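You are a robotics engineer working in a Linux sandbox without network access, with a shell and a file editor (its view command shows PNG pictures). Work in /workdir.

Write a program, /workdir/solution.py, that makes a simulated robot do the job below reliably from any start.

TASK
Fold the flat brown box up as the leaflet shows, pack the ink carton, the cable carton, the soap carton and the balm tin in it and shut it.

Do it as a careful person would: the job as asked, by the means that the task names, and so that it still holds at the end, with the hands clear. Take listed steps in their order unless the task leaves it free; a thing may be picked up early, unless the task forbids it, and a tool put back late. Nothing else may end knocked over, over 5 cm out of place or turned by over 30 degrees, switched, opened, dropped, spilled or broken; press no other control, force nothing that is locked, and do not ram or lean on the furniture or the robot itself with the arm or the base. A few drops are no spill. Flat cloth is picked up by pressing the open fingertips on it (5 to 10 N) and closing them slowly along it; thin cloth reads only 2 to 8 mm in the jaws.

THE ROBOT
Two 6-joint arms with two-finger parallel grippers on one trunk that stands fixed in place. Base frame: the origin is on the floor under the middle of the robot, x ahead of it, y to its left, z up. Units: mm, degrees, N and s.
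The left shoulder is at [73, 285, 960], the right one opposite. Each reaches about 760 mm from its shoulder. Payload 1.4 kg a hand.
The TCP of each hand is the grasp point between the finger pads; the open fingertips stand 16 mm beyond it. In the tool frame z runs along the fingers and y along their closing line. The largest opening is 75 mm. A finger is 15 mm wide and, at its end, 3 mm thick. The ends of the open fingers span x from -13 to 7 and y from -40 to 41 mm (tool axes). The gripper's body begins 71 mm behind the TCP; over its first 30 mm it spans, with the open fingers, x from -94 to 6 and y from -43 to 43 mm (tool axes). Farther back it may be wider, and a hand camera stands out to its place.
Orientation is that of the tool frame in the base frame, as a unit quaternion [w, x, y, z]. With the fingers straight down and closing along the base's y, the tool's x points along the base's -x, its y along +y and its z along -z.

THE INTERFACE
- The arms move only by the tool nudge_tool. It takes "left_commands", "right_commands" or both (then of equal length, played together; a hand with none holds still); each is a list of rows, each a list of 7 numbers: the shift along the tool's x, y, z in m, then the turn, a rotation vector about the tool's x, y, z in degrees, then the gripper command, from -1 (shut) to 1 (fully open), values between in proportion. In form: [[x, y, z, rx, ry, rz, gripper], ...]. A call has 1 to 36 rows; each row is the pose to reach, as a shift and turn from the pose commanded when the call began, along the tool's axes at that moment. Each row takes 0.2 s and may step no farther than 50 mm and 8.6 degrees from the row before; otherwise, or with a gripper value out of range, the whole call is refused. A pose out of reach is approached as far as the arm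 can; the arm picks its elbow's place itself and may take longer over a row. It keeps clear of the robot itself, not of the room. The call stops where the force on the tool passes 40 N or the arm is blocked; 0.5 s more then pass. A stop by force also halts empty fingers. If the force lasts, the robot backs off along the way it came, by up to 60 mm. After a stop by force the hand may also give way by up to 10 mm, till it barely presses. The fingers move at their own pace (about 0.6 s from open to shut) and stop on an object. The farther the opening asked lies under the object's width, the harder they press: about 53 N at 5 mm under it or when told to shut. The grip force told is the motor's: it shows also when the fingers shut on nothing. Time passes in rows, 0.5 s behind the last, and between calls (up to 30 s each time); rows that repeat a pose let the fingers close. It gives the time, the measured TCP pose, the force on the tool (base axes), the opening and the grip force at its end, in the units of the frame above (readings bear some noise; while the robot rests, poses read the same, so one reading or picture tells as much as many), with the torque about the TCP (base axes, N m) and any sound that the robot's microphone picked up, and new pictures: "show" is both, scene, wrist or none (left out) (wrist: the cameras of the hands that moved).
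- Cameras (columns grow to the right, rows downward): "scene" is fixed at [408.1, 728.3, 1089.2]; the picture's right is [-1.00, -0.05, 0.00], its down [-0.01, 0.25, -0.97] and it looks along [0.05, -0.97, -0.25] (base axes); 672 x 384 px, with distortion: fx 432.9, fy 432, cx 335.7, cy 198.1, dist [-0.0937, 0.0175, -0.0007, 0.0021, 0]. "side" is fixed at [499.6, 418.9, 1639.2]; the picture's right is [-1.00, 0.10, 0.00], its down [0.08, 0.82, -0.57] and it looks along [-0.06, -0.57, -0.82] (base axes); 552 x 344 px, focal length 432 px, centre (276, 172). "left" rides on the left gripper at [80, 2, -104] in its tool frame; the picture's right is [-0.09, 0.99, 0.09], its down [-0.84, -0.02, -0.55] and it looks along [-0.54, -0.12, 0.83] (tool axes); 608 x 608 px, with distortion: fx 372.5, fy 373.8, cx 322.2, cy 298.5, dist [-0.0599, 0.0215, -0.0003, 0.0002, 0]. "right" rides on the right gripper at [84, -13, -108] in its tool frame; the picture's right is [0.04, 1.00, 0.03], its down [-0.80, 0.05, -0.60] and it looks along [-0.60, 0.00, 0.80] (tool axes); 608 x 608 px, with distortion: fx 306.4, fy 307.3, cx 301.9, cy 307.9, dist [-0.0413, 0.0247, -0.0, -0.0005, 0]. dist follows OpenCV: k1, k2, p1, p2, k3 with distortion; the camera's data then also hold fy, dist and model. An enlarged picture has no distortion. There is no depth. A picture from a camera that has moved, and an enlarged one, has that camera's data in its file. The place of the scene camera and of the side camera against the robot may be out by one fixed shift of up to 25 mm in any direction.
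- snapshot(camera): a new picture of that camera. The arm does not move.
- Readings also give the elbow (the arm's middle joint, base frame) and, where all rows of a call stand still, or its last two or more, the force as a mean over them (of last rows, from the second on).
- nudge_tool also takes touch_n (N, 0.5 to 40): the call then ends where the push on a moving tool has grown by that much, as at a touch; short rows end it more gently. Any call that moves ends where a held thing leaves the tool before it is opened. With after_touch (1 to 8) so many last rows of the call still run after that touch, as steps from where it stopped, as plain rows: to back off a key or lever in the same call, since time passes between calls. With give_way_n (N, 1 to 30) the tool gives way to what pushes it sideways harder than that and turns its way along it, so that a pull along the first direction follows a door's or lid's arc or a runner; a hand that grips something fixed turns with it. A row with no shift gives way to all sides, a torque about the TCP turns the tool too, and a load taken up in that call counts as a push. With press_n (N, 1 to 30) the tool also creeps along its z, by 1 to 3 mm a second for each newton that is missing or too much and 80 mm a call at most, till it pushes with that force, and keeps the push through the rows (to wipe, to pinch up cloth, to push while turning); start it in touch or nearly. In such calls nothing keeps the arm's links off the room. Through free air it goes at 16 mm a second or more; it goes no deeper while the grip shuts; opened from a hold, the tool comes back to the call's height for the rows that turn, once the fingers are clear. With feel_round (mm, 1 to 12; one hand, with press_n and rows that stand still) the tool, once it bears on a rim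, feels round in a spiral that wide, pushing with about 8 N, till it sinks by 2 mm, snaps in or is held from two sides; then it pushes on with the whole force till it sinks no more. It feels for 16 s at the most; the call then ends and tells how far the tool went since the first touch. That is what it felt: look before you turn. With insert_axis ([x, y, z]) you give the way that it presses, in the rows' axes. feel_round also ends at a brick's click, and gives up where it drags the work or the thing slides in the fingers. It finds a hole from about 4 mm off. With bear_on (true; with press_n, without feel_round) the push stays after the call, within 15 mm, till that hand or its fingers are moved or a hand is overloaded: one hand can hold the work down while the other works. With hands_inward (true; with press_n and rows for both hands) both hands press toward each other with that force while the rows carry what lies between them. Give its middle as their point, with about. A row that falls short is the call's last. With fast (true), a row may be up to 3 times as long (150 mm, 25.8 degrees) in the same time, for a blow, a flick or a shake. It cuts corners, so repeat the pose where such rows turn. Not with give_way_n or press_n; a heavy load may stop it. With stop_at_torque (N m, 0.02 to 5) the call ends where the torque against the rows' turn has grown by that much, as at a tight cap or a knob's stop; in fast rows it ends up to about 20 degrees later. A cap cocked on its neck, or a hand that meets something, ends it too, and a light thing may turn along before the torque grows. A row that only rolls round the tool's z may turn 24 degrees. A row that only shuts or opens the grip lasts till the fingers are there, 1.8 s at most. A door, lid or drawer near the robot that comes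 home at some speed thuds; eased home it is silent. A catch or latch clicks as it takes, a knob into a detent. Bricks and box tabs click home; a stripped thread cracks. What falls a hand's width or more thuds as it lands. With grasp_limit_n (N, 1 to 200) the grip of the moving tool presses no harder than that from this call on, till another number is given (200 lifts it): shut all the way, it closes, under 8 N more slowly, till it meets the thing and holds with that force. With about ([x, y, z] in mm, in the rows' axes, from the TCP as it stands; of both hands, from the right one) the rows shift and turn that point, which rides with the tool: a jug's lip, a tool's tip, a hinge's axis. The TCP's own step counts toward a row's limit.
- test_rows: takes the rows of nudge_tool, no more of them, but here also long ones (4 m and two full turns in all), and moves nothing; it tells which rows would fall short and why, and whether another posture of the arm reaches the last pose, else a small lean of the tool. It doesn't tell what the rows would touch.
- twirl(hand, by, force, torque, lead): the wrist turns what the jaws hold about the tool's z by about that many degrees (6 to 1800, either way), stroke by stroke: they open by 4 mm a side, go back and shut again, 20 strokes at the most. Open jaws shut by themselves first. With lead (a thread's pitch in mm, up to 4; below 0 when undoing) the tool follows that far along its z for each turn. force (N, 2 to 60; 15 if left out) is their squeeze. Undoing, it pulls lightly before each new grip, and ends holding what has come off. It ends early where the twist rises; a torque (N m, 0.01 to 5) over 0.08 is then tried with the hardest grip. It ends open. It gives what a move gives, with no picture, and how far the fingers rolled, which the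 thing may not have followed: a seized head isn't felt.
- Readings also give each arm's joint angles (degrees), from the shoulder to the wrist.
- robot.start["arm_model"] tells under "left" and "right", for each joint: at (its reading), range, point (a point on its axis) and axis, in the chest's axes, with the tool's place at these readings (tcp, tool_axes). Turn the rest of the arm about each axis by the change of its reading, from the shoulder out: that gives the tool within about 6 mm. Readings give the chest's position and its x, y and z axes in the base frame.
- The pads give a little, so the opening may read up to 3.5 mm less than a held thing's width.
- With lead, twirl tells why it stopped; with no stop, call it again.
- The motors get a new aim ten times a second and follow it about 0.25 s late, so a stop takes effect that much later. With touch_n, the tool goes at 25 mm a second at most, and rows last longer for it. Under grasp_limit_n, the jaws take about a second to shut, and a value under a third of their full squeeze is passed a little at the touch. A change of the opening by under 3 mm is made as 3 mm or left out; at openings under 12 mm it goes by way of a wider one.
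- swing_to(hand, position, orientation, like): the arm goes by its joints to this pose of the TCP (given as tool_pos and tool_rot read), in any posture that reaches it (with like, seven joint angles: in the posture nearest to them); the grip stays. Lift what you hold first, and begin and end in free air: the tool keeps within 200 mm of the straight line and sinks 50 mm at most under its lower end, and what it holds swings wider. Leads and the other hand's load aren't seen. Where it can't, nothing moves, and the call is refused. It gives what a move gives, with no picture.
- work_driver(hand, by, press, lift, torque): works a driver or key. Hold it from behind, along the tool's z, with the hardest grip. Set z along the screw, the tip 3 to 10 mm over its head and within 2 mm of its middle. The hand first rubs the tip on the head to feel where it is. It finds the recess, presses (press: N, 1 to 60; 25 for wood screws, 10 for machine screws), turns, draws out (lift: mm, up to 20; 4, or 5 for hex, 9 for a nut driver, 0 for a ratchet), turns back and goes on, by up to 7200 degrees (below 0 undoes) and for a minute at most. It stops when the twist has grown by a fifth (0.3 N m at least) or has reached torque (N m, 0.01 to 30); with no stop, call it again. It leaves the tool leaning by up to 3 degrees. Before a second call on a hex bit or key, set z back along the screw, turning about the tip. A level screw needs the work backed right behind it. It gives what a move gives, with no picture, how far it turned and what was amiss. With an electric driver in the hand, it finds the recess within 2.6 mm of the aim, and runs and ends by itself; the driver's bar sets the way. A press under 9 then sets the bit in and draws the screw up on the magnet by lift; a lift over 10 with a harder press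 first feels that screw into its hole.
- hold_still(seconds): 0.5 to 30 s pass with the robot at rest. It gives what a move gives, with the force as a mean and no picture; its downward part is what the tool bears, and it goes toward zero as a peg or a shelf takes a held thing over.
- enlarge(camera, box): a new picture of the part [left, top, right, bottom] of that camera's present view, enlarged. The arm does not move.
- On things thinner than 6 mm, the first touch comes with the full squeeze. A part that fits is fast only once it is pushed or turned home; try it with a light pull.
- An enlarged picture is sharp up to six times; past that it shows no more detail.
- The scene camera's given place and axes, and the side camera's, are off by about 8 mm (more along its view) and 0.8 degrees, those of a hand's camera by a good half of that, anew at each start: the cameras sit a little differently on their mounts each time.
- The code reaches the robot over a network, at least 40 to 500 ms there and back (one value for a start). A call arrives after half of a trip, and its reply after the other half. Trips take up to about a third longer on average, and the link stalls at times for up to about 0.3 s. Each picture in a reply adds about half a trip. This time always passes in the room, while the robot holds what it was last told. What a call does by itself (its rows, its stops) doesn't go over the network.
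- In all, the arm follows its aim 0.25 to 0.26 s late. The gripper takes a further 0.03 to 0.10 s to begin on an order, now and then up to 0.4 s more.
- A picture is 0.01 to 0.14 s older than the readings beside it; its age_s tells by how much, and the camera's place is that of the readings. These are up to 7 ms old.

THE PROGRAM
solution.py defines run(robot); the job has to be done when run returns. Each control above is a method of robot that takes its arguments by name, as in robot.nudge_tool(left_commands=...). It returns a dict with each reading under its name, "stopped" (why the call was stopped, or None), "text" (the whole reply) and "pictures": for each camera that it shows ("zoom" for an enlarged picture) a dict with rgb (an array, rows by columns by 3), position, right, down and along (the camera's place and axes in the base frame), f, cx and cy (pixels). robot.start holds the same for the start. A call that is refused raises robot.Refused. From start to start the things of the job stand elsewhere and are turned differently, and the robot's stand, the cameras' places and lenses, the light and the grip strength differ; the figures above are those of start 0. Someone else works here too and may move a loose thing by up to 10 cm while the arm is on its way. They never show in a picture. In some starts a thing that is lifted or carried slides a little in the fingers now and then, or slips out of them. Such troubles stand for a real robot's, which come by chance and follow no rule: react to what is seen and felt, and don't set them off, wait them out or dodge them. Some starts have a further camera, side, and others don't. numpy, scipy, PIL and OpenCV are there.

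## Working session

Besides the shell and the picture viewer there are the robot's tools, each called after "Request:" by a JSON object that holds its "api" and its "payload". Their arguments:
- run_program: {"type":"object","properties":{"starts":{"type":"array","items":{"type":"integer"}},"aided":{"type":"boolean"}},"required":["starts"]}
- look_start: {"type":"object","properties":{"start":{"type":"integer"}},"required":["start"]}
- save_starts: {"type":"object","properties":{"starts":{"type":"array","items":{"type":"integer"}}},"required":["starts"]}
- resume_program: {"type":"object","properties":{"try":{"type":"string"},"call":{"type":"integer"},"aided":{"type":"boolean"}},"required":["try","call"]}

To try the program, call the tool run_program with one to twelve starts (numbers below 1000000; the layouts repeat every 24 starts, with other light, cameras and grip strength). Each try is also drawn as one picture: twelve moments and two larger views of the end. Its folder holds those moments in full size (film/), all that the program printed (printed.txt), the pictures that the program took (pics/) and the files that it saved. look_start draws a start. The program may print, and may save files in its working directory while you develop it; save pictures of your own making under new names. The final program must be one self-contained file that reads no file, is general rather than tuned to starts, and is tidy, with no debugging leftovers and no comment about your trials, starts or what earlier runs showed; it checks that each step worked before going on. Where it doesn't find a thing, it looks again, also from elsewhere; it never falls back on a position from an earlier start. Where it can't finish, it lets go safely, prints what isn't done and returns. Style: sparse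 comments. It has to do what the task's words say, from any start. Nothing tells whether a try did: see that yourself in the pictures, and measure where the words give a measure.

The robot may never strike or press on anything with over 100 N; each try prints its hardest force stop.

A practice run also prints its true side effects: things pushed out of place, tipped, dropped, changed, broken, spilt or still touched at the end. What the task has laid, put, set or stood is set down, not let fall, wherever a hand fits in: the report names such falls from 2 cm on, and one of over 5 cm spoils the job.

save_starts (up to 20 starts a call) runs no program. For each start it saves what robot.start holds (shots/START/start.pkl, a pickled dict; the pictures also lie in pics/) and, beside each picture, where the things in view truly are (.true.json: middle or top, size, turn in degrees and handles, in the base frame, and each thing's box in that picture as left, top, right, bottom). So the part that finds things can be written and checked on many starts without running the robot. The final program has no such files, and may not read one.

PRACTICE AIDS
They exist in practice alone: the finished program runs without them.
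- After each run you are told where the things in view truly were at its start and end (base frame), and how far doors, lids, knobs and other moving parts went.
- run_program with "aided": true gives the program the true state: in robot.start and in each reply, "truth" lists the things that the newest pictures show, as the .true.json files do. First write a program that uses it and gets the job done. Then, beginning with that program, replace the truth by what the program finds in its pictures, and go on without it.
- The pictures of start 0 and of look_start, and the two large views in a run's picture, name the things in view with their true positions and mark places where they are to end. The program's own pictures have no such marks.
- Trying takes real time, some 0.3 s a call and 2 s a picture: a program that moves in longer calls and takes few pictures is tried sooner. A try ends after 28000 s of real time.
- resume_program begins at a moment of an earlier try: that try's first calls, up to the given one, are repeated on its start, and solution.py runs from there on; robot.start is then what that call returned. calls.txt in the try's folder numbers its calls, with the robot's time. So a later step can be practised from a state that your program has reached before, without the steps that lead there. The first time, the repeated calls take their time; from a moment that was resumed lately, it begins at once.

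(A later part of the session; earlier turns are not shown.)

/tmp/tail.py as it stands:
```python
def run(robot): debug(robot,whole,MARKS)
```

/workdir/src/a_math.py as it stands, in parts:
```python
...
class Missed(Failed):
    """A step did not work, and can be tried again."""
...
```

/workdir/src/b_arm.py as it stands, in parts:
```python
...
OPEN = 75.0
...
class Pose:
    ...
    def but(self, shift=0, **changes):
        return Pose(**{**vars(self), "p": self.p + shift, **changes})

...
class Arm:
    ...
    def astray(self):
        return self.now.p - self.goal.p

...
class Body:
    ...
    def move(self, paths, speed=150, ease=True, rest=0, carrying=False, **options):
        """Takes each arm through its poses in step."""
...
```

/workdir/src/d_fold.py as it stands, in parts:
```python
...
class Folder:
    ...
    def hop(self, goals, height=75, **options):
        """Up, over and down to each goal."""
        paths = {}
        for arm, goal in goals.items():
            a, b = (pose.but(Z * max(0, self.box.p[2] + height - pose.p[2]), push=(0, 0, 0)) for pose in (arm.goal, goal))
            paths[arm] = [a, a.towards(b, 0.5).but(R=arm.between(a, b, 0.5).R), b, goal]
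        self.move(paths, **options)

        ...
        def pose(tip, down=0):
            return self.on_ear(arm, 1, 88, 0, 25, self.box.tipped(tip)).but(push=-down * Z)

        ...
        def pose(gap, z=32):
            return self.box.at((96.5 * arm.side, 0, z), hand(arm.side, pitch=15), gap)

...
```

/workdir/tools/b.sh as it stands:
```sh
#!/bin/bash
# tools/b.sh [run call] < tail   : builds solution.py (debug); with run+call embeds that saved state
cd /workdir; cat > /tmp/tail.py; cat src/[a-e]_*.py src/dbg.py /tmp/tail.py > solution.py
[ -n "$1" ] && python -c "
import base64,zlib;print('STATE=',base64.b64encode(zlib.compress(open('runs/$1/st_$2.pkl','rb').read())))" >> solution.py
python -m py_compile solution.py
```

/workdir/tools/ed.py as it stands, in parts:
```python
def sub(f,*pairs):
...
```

```bash
cd /workdir && cat src/d_fold.py
```

```text
# ---------------------------------------------------------------- folding

ACROSS = aim(-Z, -X)
TABLE_GUESS = 740
FLEX = 6.0
REST = 0.57
HEM = 13
# Fingertip x, distance from the middle, z, then heading, pitch and lean of the hand.
LOOKOUTS = [(410, 280, 930, 0, 0, 0), (300, 300, 950, 0, -10, 0), (290, 165, 910, 130, -35, -40),
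            (280, 195, 950, 35, 0, 0), (330, 190, 870, -40, -30, 40), (430, 110, 870, -30, 0, 15),
            (340, 150, 880, 30, -10, 10), (420, 160, 860, 120, 20, 10)]
FAR_LOOKOUT = (480, 270, 930, 0, 35, 0)
OVERVIEW = (330, 190, 900, -40, -30, 40)


def hand(side, heading=0, lean=0, pitch=0):
    """Fingers down and closing across the box; then the camera turned, and the top tipped, to the arm's side and the front."""
    return turn((pitch, lean * side, 0)) @ turn(Z * heading * side) @ ACROSS


class Flap:
    """Poses for working a panel with the outer finger of an open hand."""

    def __init__(self, box, arm, crease, out, width, R, lift):
        self.box, self.arm, self.crease, self.out, self.width, self.R = box, arm, vec(*crease, 0), out, width, R
        self.lift, self.level = lift, 0

    def finger(self, x, z, inward=0, up=0, lean=8, gap=50):
        return self.box.at(self.crease + x * self.out + (z + self.level) * Z, turn(np.cross(Z, self.out) * lean) @ self.R,
                           gap, up * Z - inward * self.out, self.R.T @ self.out * gap / 2 - X * np.clip(40 * self.R[2, 0], -5, 5))

    def at_edge(self, a, along, lower=0, lean=8):
        return self.finger(self.width * cos(a), self.width * sin(a) - lower,
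                           self.lift * (along * cos(a) + sin(a)), self.lift * (cos(a) - along * sin(a)), lean)

    def on_face(self, a, effort=1.2, inset=12):
        r, force = self.width - inset, effort * self.lift
        return self.finger(r * cos(a) + 1.5 * sin(a), r * sin(a) + 1.5 * (1 - cos(a)), force * sin(a), force * cos(a), 25)


class Folder:
    def __init__(self, body):
        self.body, self.move, self.other = body, body.move, body.other
        self.box, self.table, self.goods, self.rounds, self.loose = None, None, {}, [], []

    def above(self, arm, pose):
        """A pose over `pose` from which the arm can travel."""
        rise, home = max(0, 900 - pose.p[2]), unit((60, -300 * arm.side, pose.p[2]) - pose.p)
        return max((pose.but(rise * Z + back * home, push=(0, 0, 0)) for back in (0, 30, 60, 90, -40)),
                   key=lambda over: min(arm.margin(over), 5))

    def rise(self, *arms):
        low = {arm: self.above(arm, arm.goal) for arm in arms if arm.goal.p[2] < 855}
        if low:
            self.move(low)

    def look_from(self, lookouts, shift=0):
        views = []
        self.rise(*self.body.arms)
        for x, y, z, heading, pitch, lean in lookouts:
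            with contextlib.suppress(Missed):
                self.body.travel({arm: Pose(vec(x, -y * arm.side, z) + shift, turn(Z * heading * arm.side) @ turn(-Y * pitch) @
                                            turn(X * lean * arm.side) @ aim(-Z, Y)) for arm in self.body.arms}, rest=1)
            views += self.body.look(*self.body.arms)
        return views

    def survey(self):
        """Finds the blank and calibrates both arms on it."""
        views, earlier = self.look_from(LOOKOUTS), self.rounds
        if self.box:
            guesses = [self.box]
        else:
            for arm in self.body.arms:
                balance(arm, [view for view in views if view.arm is arm], TABLE_GUESS)
            best, *others = guess_box(views, Box((0, 0, TABLE_GUESS)), range(-180, 180, 3))
            guesses = best, next(box for box in others if box.R[:, 0] @ best.R[:, 0] < 0)
        fits = max((sight_blank(views, guess, (45, 28, 14, 7, 3)) for guess in guesses),
                   key=lambda fits: sum(fit.found.sum() for _, fit in fits))
        for radii in ((25, 12, 6, 3), (8, 4, 3), None):
            if len(fits) < 3:
                raise Failed("the flat box was not found")
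            self.rounds = earlier + [[Sighting(*fit) for fit in fits]]
            self.box = calibrate(self.body.arms, self.rounds)
            for view in views:
                view.locate()
            fits = radii and sight_blank(views, self.box, radii)
        return views

    def locate(self, *creases):
        """Looks where the box lies now and how its panels stand; those of `creases` may be far from what is expected."""
        def fit(box):
            spread = Box((25, 25, 0, 0, 0, 10, *np.where(box.state[6:] == 0, 1, 8)))
            box = fit_box(views, box, spread, (30, 14, 7, 3))
            for name in creases * 2:
                box, spread[name] = scan_crease(views, box, name), 8
            return fit_box(views, box, spread, (10, 5, 3))

        views = self.look_from([OVERVIEW], np.clip(self.box.p - (400, 0, 0), (-30, -60, 0), (40, 60, 0)))
        shapes = [self.box] + [self.box.folded(back=42, lid=min(37, self.box["lid"]))] * int(self.box["back"] > 60)
        box = max(map(fit, shapes), key=lambda box: box.support)
        for more in ([], LOOKOUTS[:2]):
            if box.support < 0.65:
                views += self.look_from(more)
                guesses = [guess_box(views, shape, shape.state[5] + np.arange(-48, 49, 4))[0] for shape in shapes]
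                box = max(box, *map(fit, guesses), key=lambda box: box.support)
        if box.support < 0.45:
            raise Failed("the box was not found again")
        box.state[6:] *= abs(box.state[6:]) > 5
        self.box = box
        return views

    def retreat(self):
        """Stops pushing, lets go, draws the fingers back and lifts both hands."""
        arms = self.body.arms
        with contextlib.suppress(Missed):
            self.move({arm: arm.now for arm in arms}, 80)
        with contextlib.suppress(Missed):
            self.move({arm: arm.goal.but(gap=min(OPEN, arm.gap + 20 * (arm.gap > 1))) for arm in arms}, rest=1)
        clear = {arm: arm.goal.but(-45 * arm.goal.R[:, 2]) for arm in arms}
        with contextlib.suppress(Missed):
            self.move({arm: clear[arm] if arm.margin(clear[arm]) > 2 else arm.goal for arm in arms}, 80, grasp_limit_n=200)
        self.rise(*arms)

    @contextlib.contextmanager
    def recovering(self):
        try:
            yield
        except Missed:
            self.retreat()
            self.locate(*self.loose)

    def attempt(self, step, *details, remedy=lambda: None):
        for count in range(4):
            with self.recovering() if count < 3 else contextlib.nullcontext():
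                if count:
                    remedy()
                return step(*details)

    def hop(self, goals, height=75, **options):
        """Up, over and down to each goal."""
        paths = {}
        for arm, goal in goals.items():
            a, b = (pose.but(Z * max(0, self.box.p[2] + height - pose.p[2]), push=(0, 0, 0)) for pose in (arm.goal, goal))
            paths[arm] = [a, a.towards(b, 0.5).but(R=arm.between(a, b, 0.5).R), b, goal]
        self.move(paths, **options)

    def touch(self, arm, pose):
        """Sets the hand down on what lies at about `pose`; gives how much higher it was met."""
        for depth in (6, 10, 14):
            self.move({arm: pose.but(-depth * Z)}, 30)
            if arm.load[2] < -5:
                break
        return arm.now.p[2] - arm.load[2] / FLEX - pose.p[2]

    def pin(self, arm, x, y, R, force=22):
        pose = self.box.at((x * arm.side, y, CARD), R)
        self.hop({arm: pose.but(9 * Z)})
        self.move({arm: [pose, pose.but(push=-force * Z)]}, 40)

    def aside(self, arm):
        return self.box.at((190 * arm.side, 0, 90), turn(Y * 15 * arm.side) @ ACROSS)

    def drag(self, target):
        """Slides the blank towards `target` under the fingertips of both hands, set wide apart so that it turns with them."""
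        box, table, swing = self.box, self.table, wrap(target.state[5] - self.box.state[5])
        part = 1 / np.ceil(abs(swing) / 45 + 1e-6)
        steps = [box.towards(target, t) for t in np.linspace(0, part, 5)]
        card = cv2.erode(closed(table.fill(*box.outlines()), 8), disc(26))
        paths = {}
        for arm in self.body.arms:
            R, options = turn(X * 20 * arm.side) @ aim(-Z, Y), []
            wish = box.towards(target, part / 2)
            wish = wish.R.T @ (vec(420, wish.p[1] - 135 * arm.side, wish.p[2]) - wish.p)
            for spot in grid((-130, 131), (-160, 271), CARD, 10).reshape(-1, 3):
                points = np.array([step.p + step.R @ spot for step in steps])
                if card[table.index(points[0])] and table.inset(points).min() > 10:
                    options.append((norm(spot - wish), points))
            if not options:
                raise Failed("the flat box cannot be slid")
            points = min(options, key=lambda option: option[0])[1]
            R = max((arm.stretch(Pose(p, R), 80).R for p in points), key=lambda R: R[2, 2])
            pulls = [np.zeros(3)] + [3 * (b - a) / (norm(b - a) + 0.5) for a, b in zip(points, points[1:])]
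            paths[arm] = [Pose(p - Z, R, 0, pull - 5 * Z) for p, pull in zip(points, pulls)]
        self.rise(*paths)
        self.body.travel({arm: path[0].but(50 * Z, push=(0, 0, 0)) for arm, path in paths.items()})
        self.move({arm: path[0].but(8 * Z, push=(0, 0, 0)) for arm, path in paths.items()})
        self.move(paths, 60)
        self.move({arm: [arm.now, arm.now.but(50 * Z)] for arm in paths})
        self.box = steps[-1]
        self.locate()

    def prise(self, flap):
        """Lifts a flat panel by friction on its edge, till it stays off the table; the other hand is holding the card."""
        arm, holder, width = flap.arm, self.other(flap.arm), flap.width
        flap.level = max(-4, self.touch(arm, flap.finger(width + 8, 0)))
        braced = holder.goal.but(push=holder.goal.push + 1.8 * flap.lift * self.box.R @ flap.out)
        for down, along in ((9, 3.6), (12, 4), (15, 4.4)):
            self.move({arm: [flap.finger(width + 7, 0, 0, -6), flap.finger(width, 0, 4, -7), flap.finger(width, 0, 5, -down),
                             flap.finger(width, 0, along * flap.lift, -down)], holder: braced}, 40)
            self.move({arm: [flap.at_edge(a, along) for a in (10, 20, 35)]}, 60, rest=5)
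            if norm(arm.astray) < 25:
                break
            self.move({arm: [flap.finger(width + 9, 25), flap.finger(width + 9, 8)]}, 60)
        else:
            raise Missed("the finger slipped off the card's edge")
        self.move({arm: [flap.at_edge(28, 0).but(push=(0, 0, 0)), flap.finger(width + 10, 0.3 * width)]}, 80)

    def raise_up(self, flap):
        """Pushes a prised panel up till the finger lies against its face."""
        arm, width = flap.arm, flap.width
        low = max(2, 0.22 * width - 10)
        self.move({arm: flap.finger(width + 10, low, lean=10)}, 80)
        self.move({arm: [flap.finger(0.97 * width, low, 2.7 * flap.lift, lean=12), flap.at_edge(30, 2.1, 8, 16),
                         flap.at_edge(45, 1.2, 8, 22), flap.on_face(65)]}, 60, ease=False)

    def fold_side(self, arm):
        s = arm.side
        flap = Flap(self.box, arm, (96.5 * s, 0), X * s, 50, ACROSS, 3.3)
        self.hop({arm: flap.finger(flap.width + 9, 10)})
        self.pin(self.other(arm), 25, 0, hand(-s, lean=22))
        if self.box["side", s] < 10:
            self.prise(flap)
        self.raise_up(flap)
        self.move({arm: [flap.on_face(a) for a in np.linspace(85, 165, 4)]}, 60, rest=15)
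        self.move({arm: [flap.on_face(110, 0), flap.on_face(80, 0), flap.on_face(60, 0, 0)]}, 80)
        self.box["side", s], self.box["ear", s, -1], self.box["ear", s, 1] = 88, -33, -33
        self.locate(("side", s))
        if self.box["side", s] < 80:
            raise Missed("a side does not stay up")

    def on_ear(self, arm, end, angle, gap=0.0, z=30, box=None, spin=0):
        s = arm.side
        out = vec(-s * sin(angle), end * cos(angle), 0)
        R = np.c_[-out, np.cross(Z, out), -Z] @ turn(-Y * 8) @ turn(Z * spin)
        return (box or self.box).at(vec(96.5 * s, 63.3 * end, z) + (44 if spin else 26) * out, R, gap)

    def pinch(self, arm, force, least=1, most=5):
        """Shuts the jaws on card of about the expected thickness."""
        if not least < self.body.grip(arm, force) < most:
            raise Missed("the jaws did not get the card")

    def ear_range(self, arm, end, **how):
        """The least and the greatest angle from square on to which the wrist can turn an ear."""
        angles = [a for a in range(90, 159, 2) if a == 120 or
                  min(arm.margin(self.on_ear(arm, end, a, z=z, **how)) for z in (30, 75)) > 1.2]
        return angles[0], angles[-1]

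    def twist_ear(self, arm, end, start, **how):
        pose = functools.partial(self.on_ear, arm, end, **how)
        low, top = self.ear_range(arm, end, **how)
        self.pinch(arm, 25)
        self.move({arm: [pose(a) for a in np.linspace(start, top, 9)]}, rest=15)
        self.move({arm: [pose(a) for a in np.linspace(top, low, 5)]})
        self.move({arm: [pose(low, 25), pose(low, 25, 70)]}, 80, grasp_limit_n=200)
        self.box["ear", arm.side, end] = REST * top

    def fold_ear(self, arm, end):
        """One finger sweeps the ear in from where it is splayed; then the jaws turn it well past square, in two grips if need be."""
        s, pose = arm.side, functools.partial(self.on_ear, arm, end)
        self.pin(self.other(arm), *((42, -28, hand(-s, 0, 27, 12)) if end > 0 else (25, 0, hand(-s, 10, 20, -12))), 15)
        if self.box["ear", s, end] < 60:
            outside = pose(35).p + self.box.R @ (31 * s, -15 * end, 6)
            start = next((a for a in range(35, 55, 2) if arm.margin(pose(a).but(p=outside)) > 1.5), 55)
            self.hop({arm: pose(start, OPEN).but(p=outside)})
            if arm.astray[2] > 6:
                raise Missed("a finger came down on the card's edge")
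            self.move({arm: [pose(start, 32).but(self.box.R @ (11 * s, -4 * end, 6)), pose(start, 8)]}, 60)
            self.twist_ear(arm, end, start)
        if self.box["ear", s, end] < 88:
            start = max(96, self.ear_range(arm, end, spin=180)[0])
            self.hop({arm: pose(start, 45, spin=180)})
            self.twist_ear(arm, end, start, spin=180)
        self.hop({arm: self.aside(arm)})
        self.locate()

    def tip_forward(self, arm):
        """Tips the tray forward by a back ear, so that the table folds the front wall up."""
        def pose(tip, down=0):
            return self.on_ear(arm, 1, 88, 0, 25, self.box.tipped(tip)).but(push=-down * Z)

        self.hop({arm: pose(0).but(gap=40), self.other(arm): self.aside(self.other(arm))})
        self.pinch(arm, 50)
        most = max(tip for tip in range(50, 69, 3) if tip == 50 or arm.margin(pose(tip)) > 4)
        self.move({arm: [pose(tip, 4) for tip in np.linspace(0, most, 5)]}, 60, rest=10)
        self.move({arm: [pose(tip) for tip in np.linspace(most, 0, 5)]}, 60)
        self.move({arm: [pose(0).but(gap=25), pose(0).but(50 * Z, gap=25)]}, 80, grasp_limit_n=200)
        self.box["front"] = 28
        self.locate("front")
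        if self.box["front"] < 17:
            raise Missed("the front wall does not stay off the table")

    def raise_front(self, arm):
        s = arm.side
        flap = Flap(self.box, arm, (54 * s, -66.5), -Y, 104.4, hand(s, 90, 20), 2.4)
        _, y, z = self.box.spot("inner", 0, -174)
        entries = [flap.finger(-y - 58, z - 18, lean=lean) for lean in (20, 15, 10, 5)]
        self.hop({arm: max(entries, key=lambda pose: min(arm.margin(pose), 5))}, 130)
        self.pin(self.other(arm), 45, 33, hand(-s, 70, 22), 26)
        self.move({arm: [flap.finger(-y - 73, z - 18, 3.5, lean=22), flap.at_edge(50, 1.2, 14, 25), flap.on_face(65)]}, 60, ease=False)
        over = [flap.finger(2 - 38 * sin(a), 52 + 38 * cos(a), max(1, 4.5 * cos(a)), -6 * sin(a), 25) for a in (25, 50, 80, 110)]
        self.move({arm: [flap.on_face(90), *over]}, 60, rest=10)
        self.move({arm: [flap.finger(-25, 70, lean=20), flap.finger(15, 85), flap.finger(50, 112)]}, 80)
        self.box = self.box.folded(front=48, top=54, inner=13)
        self.locate("front", "top")
        if self.box["front"] < 35 or self.box["top"] + self.box["inner"] < 45:
            raise Missed("the front wall did not bend over")

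    def on_front(self, arm, y, z, pitch, gap, forward=0, down=0):
        """Jaws across the front wall, with the outer fingertip at y and z."""
        s = arm.side
        return self.box.at((54 * s, y, z), turn(X * pitch) @ hand(s, 90, 20), gap, (0, forward, -down), (4, s * gap / 2, 0))

    def roll_front(self, arm):
        """The outer finger stands the wall up, and the inner one rolls its other half down over the ears."""
        pose, wide = functools.partial(self.on_front, arm), 14 * (self.box["top"] + self.box["inner"] > 90)
        if self.box["front"] < 80:
            self.hop({arm: pose(-163, 55, 22, 50 + wide)}, 115)
            self.pin(self.other(arm), 45, 30, hand(-arm.side, 65, 25, -3), 26)
            self.move({arm: [pose(-109, 48, 38, 50 + wide, 2.5, 1), pose(-78, 40, 42, 50 + wide, 3.5, 3),
                             pose(-69, 40, 35, 46 + wide, 3.5, 5), pose(-68, 40, 15, 43, 3, 6), pose(-68, 40, 0, 41, 3, 6),
                             pose(-70, 34, -7, 39, 2, 5), pose(-75, 27, -15, 35, 0, 2)]}, 60)
            self.move({arm: pose(-75, 27, -15, 16)}, 10, rest=3, grasp_limit_n=45)
        else:
            self.hop({arm: pose(-83, 22, 0, 40)})
        self.move({arm: pose(-68, 22, 0, 14)}, 40)
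        self.box = self.box.folded(front=90, top=90, inner=90)
        self.lock_front(arm)

    def lock_front(self, arm):
        """Squeezes the wall while the other hand presses on it, so that the tabs drop into their slots."""
        pose, presser = functools.partial(self.on_front, arm), self.other(arm)
        top = self.box.at((45 * presser.side, -58, 54), hand(presser.side, 0, 22))
        self.move({presser: [presser.goal.but(4 * Z, push=(0, 0, 0)), self.box.at((62 * presser.side, 15, 68), hand(presser.side, 20, 30)),
                             top.but(12 * Z)]})
        for force in (22, 28, 34):
            self.move({presser: [top, top.but(push=-force * Z)]}, 40)
            self.move({arm: pose(-63, 21, 0, 0)}, ease=False, rest=6, grasp_limit_n=50)
            self.move({arm: pose(-70, 22, 0, 15)}, rest=2)
            if self.body.clicks:
                break
        self.move({presser: top.but(push=-32 * Z)}, 40)
        self.move({arm: [pose(-83, 22, 0, 40), pose(-83, 75, 0, 40)]}, grasp_limit_n=200)
        self.move({presser: [top, top.but(25 * Z)]}, 60)
        if not self.body.clicks:
            raise Missed("the front wall's tabs did not click home")

    def straighten(self, arm, place):
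        """Slides the tray back to `place` by a side."""
        def pose(gap, z=32):
            return self.box.at((96.5 * arm.side, 0, z), hand(arm.side, pitch=15), gap)

        self.hop({arm: pose(50)})
        self.pinch(arm, 40)
        self.box.state[[0, 1, 5]] = place.state[[0, 1, 5]]
        self.move({arm: pose(0)}, 60)
        self.move({arm: [pose(30), pose(30, 75)]}, 80, grasp_limit_n=200)
        self.locate()

    @staticmethod
    def handle(box, arm, gap=0.0, z=30):
        return box.at((55 * arm.side, -63.1, z), hand(arm.side, 90, 40), gap)

    def hold(self, arm, x):
        """Takes the box by its front wall and sets it straight, `x` ahead of the robot."""
        self.hop({arm: self.handle(self.box, arm, 45)})
        self.pinch(arm, 40, 6, 13)
        self.box.state[[0, 1, 5]] = x, np.clip(self.box.p[1], -10, 20), -90
        self.move({arm: self.handle(self.box, arm)}, 60)

    def let_go(self, arm):
        self.move({arm: arm.goal.but(gap=40, push=(0, 0, 0))}, grasp_limit_n=200)
        self.hop({arm: self.handle(self.box, arm, 40, 75).but(150 * arm.side * self.box.R[:, 0])})

    def raise_lid(self, arm):
        s, holder = arm.side, self.other(arm)

        def under(box, force=2.2, out=0, depth=None):
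            R, p = box.frames()["lid"]
            depth = 8 + 30 * max(R[2, 2], 0) if depth is None else depth
            return arm.stretch(Pose(p + R @ ((100 + out) * s, 185, -depth), self.box.R @ hand(s, 0, 52), 0, force * R[:, 2]))

        tipped = self.box.tipped(13)
        self.hop({arm: under(tipped, 0, 70, 0)})
        self.move({holder: self.handle(tipped, holder)}, 60)
        self.move({arm: [under(tipped, 0, 40, 25), under(tipped, 0)]}, 80)
        self.move({arm: under(self.box.folded(back=25)), holder: self.handle(self.box, holder).but(push=-8 * Z)}, 60)
        self.move({arm: [under(self.box.folded(back=a, lid=b)) for a, b in ((45, 10), (60, 15))]}, 80)
        self.move({arm: [under(self.box.folded(back=a, lid=b), 2.2, -15) for a, b in ((75, 22), (90, 30))]}, 80, rest=15)
        self.move({arm: [under(self.box.folded(back=60, lid=15), 0), under(self.box.folded(back=50, lid=10), 0, 70)]}, 80)
        self.box = self.box.folded(back=44, lid=10)

    @staticmethod
    def on_wing(box, arm, angle, gap=0.0, back=0):
        s = arm.side
        return box.on_lid((s * (92 + 27 * cos(angle)), -27 * sin(angle), 72), turn(-Z * s * angle) @ hand(s, 90, 50),
                          gap, point=back * Z)

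    def stand_lid(self, arm):
        """Pulls the lid upright by a wing, and keeps hold of it."""
        wing, upright = ("wing", arm.side), self.box.folded(back=68, lid=22)
        if self.box[wing] > 40:
            self.take_wing(arm)
            self.move({arm: self.on_wing(upright, arm, upright[wing])}, 60)
        else:
            _, y, z = self.box.spot("lid", 0, 224)
            upright[wing] = 4
            last = self.on_wing(upright, arm, 4, 8)
            first = last.but(upright.R @ (0, y - 96, z - 154), gap=OPEN)
            self.hop({arm: first.but(-60 * first.R[:, 2])}, 130)
            self.move({arm: [first, first.towards(last, 0.6).but(gap=60), last]}, 80)
            self.pinch(arm, 50)
        self.box = upright

    def take_wing(self, arm):
        angle = self.box["wing", arm.side]
        self.hop({arm: self.on_wing(self.box, arm, angle, 50, 60)}, 200)
        self.move({arm: [self.on_wing(self.box, arm, angle, gap) for gap in (50, 8)]}, 80)
        self.pinch(arm, 50)

    def leave_wing(self, arm):
        self.move({arm: [self.on_wing(self.box, arm, self.box["wing", arm.side], 24, back) for back in (0, 55)]}, 80)

    @staticmethod
    def astride(box, arm, x=66, y=-3, gap=HEM, force=0, z=64):
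        """Jaws round the lid, from its side."""
        return box.on_lid((x * arm.side, y, z), hand(arm.side, 90, 68), gap, -X * force * arm.side)

    def clamp_lid(self, arm):
        """Takes a stiff hold of the lid, across its flat wing."""
        self.hop({arm: self.astride(self.box, arm, 155, -12, OPEN)}, 110)
        self.move({arm: [self.astride(self.box, arm, 76, y, gap) for y, gap in ((-12, OPEN), (-12, 34), (0, 8))]}, 80)
        self.box["wing", arm.side] = 4
        self.pinch(arm, 50)

    def slip_to_wing(self, arm):
        self.move({arm: [self.astride(self.box, arm, x, 0, 20) for x in (76, 108)] + [self.on_wing(self.box, arm, 4, 14)]}, 80)
        self.pinch(arm, 50)

    def turn_wing(self, arm, angle, rest=0):
        angles = np.linspace(self.box["wing", arm.side], angle, 10)
        self.move({arm: [self.on_wing(self.box, arm, a) for a in angles]}, rest=rest)
        self.box["wing", arm.side] = angle

    def hem(self, arm, gap, y=-4):
        """Slides the jaws over the lid and its half-folded wing and closes them to `gap`; tells whether they hold both."""
        box, holder = self.box, self.other(arm)
        self.move({arm: [self.on_wing(box, arm, 25, 40, 75), self.astride(box, arm, 135, y, 44)]})
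        path = [self.astride(box, arm, *step) for step in ((106, y, 44), (85, y - 1, 44, 5), (66, -5, 36, 3), (66, -4, 18))]
        self.move({arm: path, holder: [holder.goal.but(push=-pose.push) for pose in path]}, 50)
        self.move({arm: self.astride(box, arm, gap=gap)}, ease=False, rest=15)
        held = arm.squeeze > 0.7 and 3.8 < arm.gap < 16
        box["wing", arm.side] = 100 - gap / 2 if held else 62
        if not held:
            self.leave_hem(arm)
        return held

    def leave_hem(self, arm):
        self.move({arm: [self.astride(self.box, arm, x, y, OPEN) for x, y in ((66, -10), (92, -15), (150, -15))]}, 80)

    def fold_wing(self, arm, gap):
        """Turns the held wing over till it rests half folded, then hems it."""
        for y in (-4, 0, -7):
            if self.box["wing", arm.side] < 85:
                self.turn_wing(arm, 122, 15)
                self.turn_wing(arm, 68)
            self.leave_wing(arm)
            if self.hem(arm, gap, y):
                return
            self.clamp_lid(arm)
            self.slip_to_wing(arm)
        raise Missed("a wing of the lid does not fold over")

    def fold_flap(self, arm):
        """Turns the flap over till it rests half folded, while the other hand leans the lid back to make room."""
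        holder, box = self.other(arm), self.box

        def leaning(angle):
            return box.folded(back=box["back"] - max(0, angle - 56) / 2)

        def pose(angle, gap=0.0, back=14):
            return leaning(angle).on_lid((40 * arm.side, 0, 122), turn(X * angle) @ hand(arm.side, 90, 20), gap, point=back * Z)

        def twist(first, last, **options):
            angles = np.linspace(first, last, 6)
            self.move({arm: map(pose, angles), holder: [self.astride(leaning(angle), holder) for angle in angles]}, **options)

        angle = max(8, box["flap"])
        self.move({holder: self.astride(leaning(angle), holder)}, 80)
        self.hop({arm: pose(angle, 60, 60)}, 230)
        self.move({arm: [pose(angle, 60), pose(angle, 8)]}, 80)
        self.pinch(arm, 50)
        twist(angle, 102, rest=12)
        twist(102, 56)
        self.move({arm: [pose(56, 30), pose(56, 30, 60)]}, 80)
        self.box["flap"] = 56

    def on_ridge(self, arm, lid, flap, inward=0):
        """Open jaws astride the lid's front edge: one fingertip on the lid, the other on the flap."""
        box = self.box.folded(back=89, lid=lid, flap=flap)
        rear, front = box.spot("lid", 0, 208, 0), box.spot("flap", 0, 265, 0)
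        _, y, z = rear - front
        return box.at((rear + front) / 2, turn(X * atan(z, y)) @ hand(arm.side, 90, 30), np.hypot(y, z),
                      (0, inward, -2.3 - inward / 6), 5 * X)

    def on_lid(self, arm, lid, down):
        spot = self.box.folded(back=90, lid=lid).spot("lid", 0, 205, 0)
        return self.box.at(spot, turn(-X * 6) @ hand(arm.side, 90, 30), 50, -down * Z, (5, -25 * arm.side, 0))

    def lower_lid(self, arm):
        """Leads the lid down by its hemmed wing, till the other hand can keep it there."""
        presser = self.other(arm)
        ridge = self.on_ridge(presser, 47, 58)
        over = ridge.but(42 * Z, R=self.on_ridge(presser, 54, 58).R, push=(0, 0, 0))
        self.move({presser: over.but(self.box.R @ (120 * presser.side, 30, 40))})
        for back, lid in ((78, 28), (85, 38), (87, 52)):
            self.box = self.box.folded(back=back, lid=lid)
            self.move({arm: self.astride(self.box, arm)}, 60, ease=lid > 50)
        self.move({presser: over})
        self.move({presser: [ridge, self.on_ridge(presser, 50, 58)]}, 60)
        self.move({arm: [self.astride(self.box, arm, *step) for step in
                         ((66, -8, 26), (76, -15, 50, 0, 72), (86, -21, 64, 0, 82), (140, -21, 64, 0, 86))]}, 60, grasp_limit_n=200)

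    def shut(self, arm):
        """Tucks the flap in, against a finger behind the box, and presses the lid home."""
        stop, inward = self.other(arm), self.box.R[:, 1]
        behind = self.box.at((0, 75, 36), hand(stop.side, 90, 45, -10), point=5 * X)
        self.move({arm: self.on_ridge(arm, 60, 64, 1), stop: behind.but(self.box.R @ (140 * stop.side, 25, 50))}, 80)
        self.move({stop: [behind.but(25 * inward), behind]}, 80)
        for force in (5.4, 6, 6.7, 7.5, 8.5):
            self.move({arm: self.on_ridge(arm, 63, 106, force), stop: behind.but(push=(0.5 - force) * inward)}, 40)
            if (arm.astray - stop.astray) @ inward > 11:
                break
        self.move({arm: self.on_ridge(arm, 69, 106, force)}, 40, ease=False)
        self.move({arm: self.on_ridge(arm, 75, 106, force - 0.5)}, 40)
        self.move({arm: [self.on_ridge(arm, 76, 102, 1), self.on_lid(arm, 78, 3)], stop: behind}, 40)
        for force in (3, 7, 12):
            self.move({arm: self.on_lid(arm, 90, force)}, 40)
            if arm.astray[2] < 0:
                break
        self.move({arm: arm.goal, stop: behind.but(20 * inward)}, rest=20)
        self.move({arm: self.on_lid(arm, 90, 0).but(20 * Z)}, 40)
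        self.box = self.box.folded(back=88, lid=92, flap=80)
```

```bash
cd /workdir && cat src/e_pack.py
```

```text
# ---------------------------------------------------------------- moving the goods

SQUEEZE = 10


def wire(parts):
    """Points along the lines between the corners of each part."""
    t = np.linspace(0, 1, 8)[:, None]
    return np.vstack([a + t * (b - a) for part in parts for a, b in itertools.combinations(part, 2)])


@functools.cache
def hand_wire(gap):
    return wire(hand_parts(Pose((0, 0, 0), np.eye(3), gap)) + [block((-86, -2), (-42, 42), (-145, -290))])


def bearing(arm, p):
    return atan(p[1] + 300 * arm.side, p[0] - 60)


class Grasp:
    """A way to take a good across its width: spin from the arm's outward line, fingers tipped and rolled."""

    def __init__(self, arm, tilt, roll, room):
        self.arm, self.tilt, self.roll, self.room = arm, tilt, roll, room

    def spins(self, good):
        spins = np.arange(-90, 91, 30) if good.round else wrap(good.yaw + vec(-90, 90) - bearing(self.arm, good.p))
        return spins[abs(spins) < 125]

    def pose(self, good, spin):
        heading = turn(Z * (bearing(self.arm, good.p) + spin))
        tip = vec(6 * sin(self.tilt), 0, 3 + 4 * abs(sin(self.tilt)) + 17 * abs(sin(self.roll)))
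        return Pose(good.p + heading @ tip, heading @ turn(X * self.roll) @ turn(-Y * self.tilt) @ aim(-Z, Y),
                    min(OPEN, good.width + self.room))

    def strain(self, pose, rise):
        margin = min(self.arm.margin(pose), self.arm.margin(pose.but(rise * Z)),
                     self.arm.margin(pose.but(-80 * pose.R[:, 2])))
        far = norm(pose.p[:2] - (60, -300 * self.arm.side))
        return np.inf if margin < 3 else 4 * max(0, 12 - margin) + max(0, far - 540) / 2


class Packer(Folder):
    def rest(self, arm):
        return Pose((270, -340 * arm.side, 930), aim(-Z, Y), 40)

    def heights(self, without):
        """How high things stand in each cell of the table."""
        table = self.table
        heights = 70.0 * table.taken
        for good in self.goods.values():
            if good.name != without:
                heights = np.maximum(heights, table.fill(good.outline()) * (good.p[2] - self.box.p[2] + GOOD_HEIGHT))
        edges = self.box.place(EDGE, OWNER)
        np.maximum.at(heights, table.index(edges), edges[:, 2] - self.box.p[2])
        return cv2.dilate(heights, disc(7)) + self.box.p[2]

    def fits(self, pose, heights):
        points = pose.p + hand_wire(round(pose.gap)) @ pose.R.T
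        room = np.where((pose.p - points) @ pose.R[:, 2] < 77, -3, 10)
        return (points[:, 2] - room > heights[self.table.index(points)]).all()

    def grasps(self, good):
        """The ways to take a good, the easiest first."""
        heights, found = self.heights(good.name), []
        for how in itertools.product(self.body.arms, (20, 10, 30, 40, 0, -10), (0, -8, 8, -15, 15), (22, 12)):
            grasp = Grasp(*how)
            for spin in grasp.spins(good):
                pose = grasp.pose(good, spin)
                cost = grasp.strain(pose, 35) + abs(grasp.tilt - 17) + 3 * abs(grasp.roll) + abs(spin) / 8 + 2 * (22 - grasp.room)
                if cost < np.inf and self.fits(pose, heights):
                    found.append((cost + good.p[1] * grasp.arm.side / 20, grasp, spin))
        return sorted(found, key=lambda option: option[0])

    def reach(self, arm, pose):
        """Brings one hand to `pose` from above and the other out of its way."""
        other = self.other(arm)
        self.rise(*self.body.arms)
        self.body.travel({arm: self.above(arm, pose), other: self.rest(other)})
        self.move({arm: pose}, rest=1)

    def spot(self, name, views, z, around, radius):
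        low, high = np.min(around, axis=0) - radius, np.max(around, axis=0) + radius
        good = Plan(views, z + GOOD_HEIGHT, (low[0], high[0]), (low[1], high[1])).find(name, self.table)
        if good:
            self.goods[name] = good
        return good

    def search(self, name, *around):
        """Looks for a good that is not where it was."""
        views = []
        for lookouts in (LOOKOUTS[:2], [FAR_LOOKOUT, LOOKOUTS[3]], [LOOKOUTS[2], LOOKOUTS[1], OVERVIEW]):
            views += self.look_from(lookouts)
            if self.spot(name, views, self.box.p[2], around, 200):
                self.goods[name].checked = True
                return
        raise Failed(f"the {name} was not found")

    def rakes(self, good, arm, angle, heights):
        """A cost and a pose with the fingertips behind the good, or failing that on it, for moving it towards `angle`."""
        way, outward = vec(cos(angle), sin(angle), 0), bearing(arm, good.p)
        back = ((good.p - good.outline()) @ way).max()
        spins = sorted(wrap(angle - outward + vec(0, 90, 180, 270)), key=abs)[:3]
        for cost, offset in ((0, 8 * Z - (back + 12) * way), (60, 12 * Z - (back + 4) * way), (300, GOOD_HEIGHT * Z)):
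            for spin, pitch in itertools.product(spins, range(0, 57, 4)):
                R = turn(Z * outward) @ turn(-Y * pitch) @ turn(Z * spin) @ aim(-Z, Y)
                pose = Pose(good.p + offset, R, 22 * (abs(R[:, 1] @ way) < 0.3))
                if min(arm.margin(pose.but(shift)) for shift in (0, 30 * Z, 50 * way)) > 1.5 and self.fits(pose, heights):
                    return [(cost, pose)]
        return []

    def pull(self, good):
        """Rakes a good that cannot be gripped to a freer place nearer a shoulder."""
        heights, options = self.heights(good.name), []
        clutter = heights - self.box.p[2] + 3 * self.table.fill(*self.box.outlines())
        for arm, angle in itertools.product(self.body.arms, range(0, 360, 15)):
            for (cost, start), length in itertools.product(self.rakes(good, arm, angle, heights), (50, 85, 120)):
                shift = length * vec(cos(angle), sin(angle), 0)
                end = Good(good.name, good.p + shift, good.yaw, good.scale * 1.3)
                way = self.table.fill(*[good.outline() + t * shift for t in (0.3, 0.6)], end.outline())
                if arm.margin(start.but(shift)) > 2 and self.table.inset(end.p) > 30 and self.fits(start.but(shift), heights):
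                    far = abs(norm(end.p[:2] - (60, -300 * arm.side)) - 400)
                    options.append((cost + (way * clutter).sum() / 8 + far, arm, start, shift))
        if not options:
            raise Failed(f"the {good.name} is out of reach")
        _, arm, start, shift = min(options, key=lambda option: option[0])
        self.reach(arm, start.but(30 * Z))
        self.move({arm: [start.but(push=-3 * Z), start.but(shift, push=2 * unit(shift) - 3 * Z)]}, 50)
        self.move({arm: [arm.now, arm.now.but(30 * Z)]})
        self.search(good.name, good.p)

    def route(self, good, places):
        """The easiest grasp with which a good can be set down at one of the (cost, good) places."""
        best = (np.inf, None)
        for cost, grasp, spin in self.grasps(good):
            for extra, place in places:
                if cost + extra >= best[0]:
                    break
                for end in grasp.spins(place) if not place.round else [wrap(place.yaw - 90 - bearing(grasp.arm, place.p), 180)]:
                    total = cost + extra + grasp.strain(grasp.pose(place, end), 65) + max(0, abs(end) - 60) * 3
                    if total < best[0]:
                        best = total, (grasp, spin, place, end)
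        return best[1]

    def carry(self, good, grasp, spin, place, end):
        """Carries the gripped good low over the table, round the raised lid and just over the walls."""
        arm, box, path = grasp.arm, self.box, []
        x, y, _ = (good.p - box.p) @ box.R
        corner = (good.p + place.p) / 2
        if box["back"] > 20 and y > 70:
            corner = box.p + box.R @ (np.copysign(max(abs(x), 215), x), 10, 0)
        crowded = cv2.dilate(self.table.taken, disc(90))
        for k, p in enumerate([*np.linspace(good.p, corner, 7)[:-1], *np.linspace(corner, place.p, 7)]):
            x, y, _ = abs((p - box.p) @ box.R)
            high = crowded[self.table.index(p)] or box.state[6:].max() > 20 and x < 200 and y < 170
            p[2] = box.p[2] + (66 if high else 32)
            path.append(grasp.pose(Good(good.name, p, 0), spin + k / 12 * (end - spin)).but(gap=0))
        self.move({arm: path}, 120, carrying=True)
        if arm.gap < good.width - 10:
            raise Missed(f"the {good.name} slipped")
        with contextlib.suppress(Missed):
            self.move({arm: grasp.pose(place, end).but(min(5, norm(place.p - box.p) // 60) * Z, gap=0)}, 60, carrying=True)

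    def glance(self, arm, good):
        """The good as the hand's camera sees it. If it seems a little too far off, the hand hangs lower than it reads."""
        view, = self.body.look(arm)
        new = self.spot(good.name, [view], good.p[2], [good.p], 120)
        if new and norm(new.p - good.p) < 25:
            ray = unit(view.p - new.p - GOOD_HEIGHT * Z)
            new.p += ray * np.clip((good.p - new.p) @ ray, 0, 8 / ray[2])
        return new

    def shift(self, name, places):
        """One try at taking a good to one of `places`."""
        good = self.goods[name]
        route = self.route(good, places)
        if not route:
            return self.pull(good)
        grasp, spin, place, end = route
        arm, pose = grasp.arm, grasp.pose(good, spin)
        self.reach(arm, pose.but(-80 * pose.R[:, 2], gap=OPEN))
        seen = good
        for height in (28, 0):
            new = self.glance(arm, good)
            if new and norm(new.p - good.p) < 15 and abs(good.turned(new)) < 12:
                seen = new
            elif new and new.clear:
                return
            elif not good.checked:
                return self.search(name, good.p)
            self.goods[name] = seen
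            pose = grasp.pose(seen, spin + good.turned(seen) + bearing(arm, good.p) - bearing(arm, seen.p))
            if min(arm.margin(pose), arm.margin(pose.but(32 * Z))) < 1:
                return
            self.move({arm: pose.but(height * Z, gap=OPEN) if height else [pose.but(22 * Z), pose.but(push=-2 * Z)]}, 80)
        try:
            self.pinch(arm, SQUEEZE, good.width - 10, good.width + 10)
            self.carry(seen, grasp, spin, place, end)
        except Missed:
            if abs(arm.gap - good.width) < 10:
                self.hop({arm: pose.but(gap=0)}, 66)
            self.move({arm: arm.goal.but(gap=pose.gap)}, rest=1)
            self.move({arm: arm.goal.but(30 * Z)}, grasp_limit_n=200)
            return self.search(name, good.p, arm.now.p)
        self.move({arm: arm.goal.but(gap=arm.gap + 10)}, 200, rest=1)
        self.move({arm: [arm.goal.but(50 * Z), arm.goal.but(50 * Z - 40 * arm.goal.R[:, 2], gap=OPEN)]}, 100, rest=1,
                  grasp_limit_n=200)
        if not self.spot(name, self.body.look(arm), place.p[2], [place.p], 120):
            self.search(name, good.p, place.p)

    def spaces(self, good, zone):
        """Free places for a good outside `zone`, and after them places where the other hand can take it on."""
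        table, found = self.table, []
        things = np.uint8(self.heights(good.name) > self.box.p[2] + 8)
        free, outside = (cv2.distanceTransform(1 - mask, cv2.DIST_L2, 3) * CELL for mask in (things, zone))
        for p in grid((280, 520), (-420, 560), self.box.p[2], 20).reshape(-1, 3):
            place = Good(good.name, p, 90, good.scale)
            points = np.vstack([wire([place.outline()[::1 + 2 * good.round]]), p + (0, 35, 0), p - (0, 35, 0)])
            room, gap = free[table.index(points)].min(), outside[table.index(place.outline())].min()
            if room > 14 and table.inset(place.outline()).min() > 2:
                cost = norm(p - good.p) / 10 + abs(p[0] - 380) / 8 + max(0, 40 - room) + max(0, 50 - table.inset(p))
                if gap > 8:
                    found.append((cost + max(0, 25 - gap), place))
                elif abs(p[1]) < 50 and abs(good.p[1]) > 70:
                    found.append((cost + 130, Good(good.name, p + CARD * Z, 90, good.scale)))
        return sorted(found, key=lambda option: option[0])

    def in_the_way(self, target):
        """Where the blank will slide and the hands will work, and the goods that lie there."""
        swept = [outline for t in np.linspace(0, 1, 25) for outline in self.box.towards(target, t).outlines()]
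        hands = target.p + block((-178, 178), (-200, 215), [0])[[0, 1, 3, 2]] @ target.R.T
        zone = cv2.dilate(self.table.fill(*swept), disc(30)) | self.table.fill(hands)
        return zone, [good for good in self.goods.values() if (self.table.fill(good.outline()) & zone).any()]

    def clear_for(self, target):
        for _ in range(16):
            zone, goods = self.in_the_way(target)
            if not goods:
                return
            good = max(goods, key=lambda good: good.p[1] - good.p[0])
            with self.recovering():
                self.shift(good.name, self.spaces(good, zone))
        raise Failed("the goods could not be cleared away from the box")

    def packed(self, name):
        x, y, _ = ((self.goods[name].outline() - self.box.p) @ self.box.R).T
        return abs(x).max() < 83 and y.min() > -52 and y.max() < 67

    def pack(self):
        """Two stacks, clear of where the lid's wings and flap come down."""
        side = 1 if self.goods["cable carton"].p[1] < self.goods["ink carton"].p[1] else -1
        for name, x, level in (("cable carton", 38, 0), ("ink carton", -38, 0), ("soap carton", -38, 1), ("balm tin", 38, 1)):
            for _ in range(7):
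                p = self.box.p + self.box.R @ (x * side, 5, CARD + level * GOOD_HEIGHT)
                with self.recovering():
                    self.shift(name, [(0, Good(name, p, self.box.state[5], self.goods[name].scale))])
                    self.locate()
                if self.packed(name):
                    break
            else:
                raise Failed(f"the {name} could not be packed")


# ---------------------------------------------------------------- the job

class Job(Packer):
    def awkward(self, box):
        """How badly the flat blank lies for folding: out of reach, against things, or a prised edge at the table's edge."""
        x, y, _, _, _, yaw = box.state[:6]
        cost = 2 * max(0, 391 - x) + max(0, x - 408) / 2 + max(0, abs(y) - 24) / 3 + 3 * max(0, abs(wrap(yaw + 90)) - 2)
        cost += 2 * max(0, 12 - abs(self.table.inset(box.p + 146.5 * box.R[:, 0]) - 5))
        return cost + cv2.dilate(self.table.taken, disc(24))[self.table.index(box.place(EDGE, OWNER))].sum()

    def workplace(self):
        spots = grid((384, 440), (-52, 53), self.box.p[2], 4)
        costs = np.array([[self.awkward(Box((*p, 0, 0, -90))) + norm(p - self.box.p) / 50 for p in row] for row in spots])
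        return Box((*spots.reshape(-1, 3)[cv2.blur(costs, (5, 5)).argmin()], 0, 0, -90))

    def find_goods(self, views):
        for name in GOODS:
            around = [self.goods[name].p] if name in self.goods else [(300, -360, 0), (600, 420, 0)]
            if not self.spot(name, views, self.box.p[2], around, 200):
                self.search(name, *around)

    def take_stock(self):
        views = self.survey()
        self.table = Table(views, self.box)
        self.find_goods(views)
        self.table.forget(self.box.outlines() + [good.outline() for good in self.goods.values()])
        self.place = self.workplace()

    def lay_out(self):
        for count in range(16):
            self.clear_for(self.place)
            if self.awkward(self.box) < self.awkward(self.place) + 3 + count and norm(self.box.p - self.place.p) < 12:
                self.find_goods(self.survey())
                if not self.in_the_way(self.place)[1]:
                    return
            else:
                with self.recovering():
                    self.drag(self.place)
        raise Failed("the flat box could not be laid straight")

    def make_room(self):
        self.find_goods(self.look_from(LOOKOUTS[:2]))
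        self.clear_for(self.place)

    def at_workplace(self, step, *details):
        if norm(self.box.p - self.place.p) > 20 or abs(wrap(self.box.state[5] - self.place.state[5])) > 6:
            if self.box["side", 1] > 60:
                self.straighten(self.body.right, self.place)
            else:
                self.drag(self.place)
        step(*details)

    def make_tray(self):
        left, right = self.body.arms
        self.loose = [("side", -1), ("side", 1), "front", "top"]
        sides = [(self.fold_side, arm) for arm in (right, left)]
        ears = [(self.fold_ear, arm, end) for end in (-1, 1) for arm in (left, right)]
        for step in sides + ears + [(self.tip_forward, right), (self.raise_front, right), (self.roll_front, right)]:
            self.attempt(self.at_workplace, *step, remedy=self.make_room)
        self.locate()

    def open_lid(self):
        left, right = self.body.arms
        normal, offset = self.table.edges[0]
        self.loose = ["back", "lid"]
        if self.box["back"] < 28:
            self.hold(left, np.clip(offset / normal[0] + 80, 345, 365))
            self.raise_lid(right)
            self.let_go(left)
            self.locate(*self.loose)
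        if self.box["back"] < 28:
            raise Missed("the back wall does not stay up")

    def fold_wings(self):
        """Leaves both wings square to the lid, and the lid upright in the left hand."""
        left, right = self.body.arms
        self.hold(left, 370)
        self.stand_lid(right)
        self.let_go(left)
        if self.box["wing", -1] < 85 or not self.hem(left, HEM):
            self.clamp_lid(left)
            self.fold_wing(right, 0)
            self.slip_to_wing(left)
            self.fold_wing(left, HEM)
            self.leave_hem(right)
            self.take_wing(right)
            self.turn_wing(right, 93, 5)
        self.leave_wing(right)

    def close_lid(self):
        left, right = self.body.arms
        if self.box["back"] + self.box["lid"] < 140:
            self.fold_wings()
            self.fold_flap(right)
            self.lower_lid(left)
        else:
            self.hop({right: self.on_ridge(right, 52, 58)}, 170)
        self.shut(right)
        self.locate(("wing", -1), ("wing", 1), *self.loose)
        if self.box["back"] + self.box["lid"] > 160 and min(self.box["wing", -1], self.box["wing", 1]) < 40:
            raise Failed("a wing of the lid stayed outside")
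        if self.box["back"] + self.box["lid"] < 175:
            raise Missed("the lid does not stay shut")


def run(robot):
    job = Job(Body(robot))
    steps = [("finding the things", job.take_stock), ("laying the flat box out", job.lay_out),
             ("folding the tray", job.make_tray), ("raising the back wall", lambda: job.attempt(job.open_lid)),
             ("packing", job.pack), ("shutting the lid", lambda: job.attempt(job.close_lid))]
    try:
        while steps:
            steps[0][1]()
            del steps[0]
    except (Failed, robot.Refused) as trouble:
        print(f"Stopped: {trouble}. Not done: {', '.join(name for name, _ in steps)}.")
    with contextlib.suppress(Failed, robot.Refused):
        if steps:
            job.retreat()
        job.body.travel({arm: job.rest(arm) for arm in job.body.arms})
```

```bash
cd /workdir && cat tools/ed.py && python - <<'E'
import sys; sys.path.insert(0,'tools')
from ed import sub
sub('d_fold','''            self.hop({arm: pose(start, OPEN).but(p=outside)})
            if arm.astray[2] > 6:
                raise Missed("a finger came down on the card's edge")
''','''            self.straddle(arm, pose(start, OPEN).but(p=outside))
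''','''            self.hop({arm: pose(start, 45, spin=180)})
''','''            self.straddle(arm, pose(start, 45, spin=180).but(p=pose(self.box["ear", s, end] + 4, spin=180).p))
            self.move({arm: pose(start, 20, spin=180)}, 60)
''','''    def ear_range(self''','''    def straddle(self, arm, pose):
        self.hop({arm: pose})
        if arm.astray[2] > 6:
            raise Missed("a finger came down on the card's edge")

    def ear_range(self''')
E
tools/b.sh < tools/full.txt && echo built
```

```text
def sub(f,*pairs):
    f='/workdir/src/'+f+'.py'; s=open(f).read()
    for a,b in zip(pairs[::2],pairs[1::2]):
        if isinstance(a,tuple):
            i=s.index(a[0]); k=s.index(a[1],i) if a[1] else len(s); s=s[:i]+b+s[k:]
        else:
            assert s.count(a)==1,(f,a,s.count(a)); s=s.replace(a,b)
    open(f,'w').write(s)
built
```

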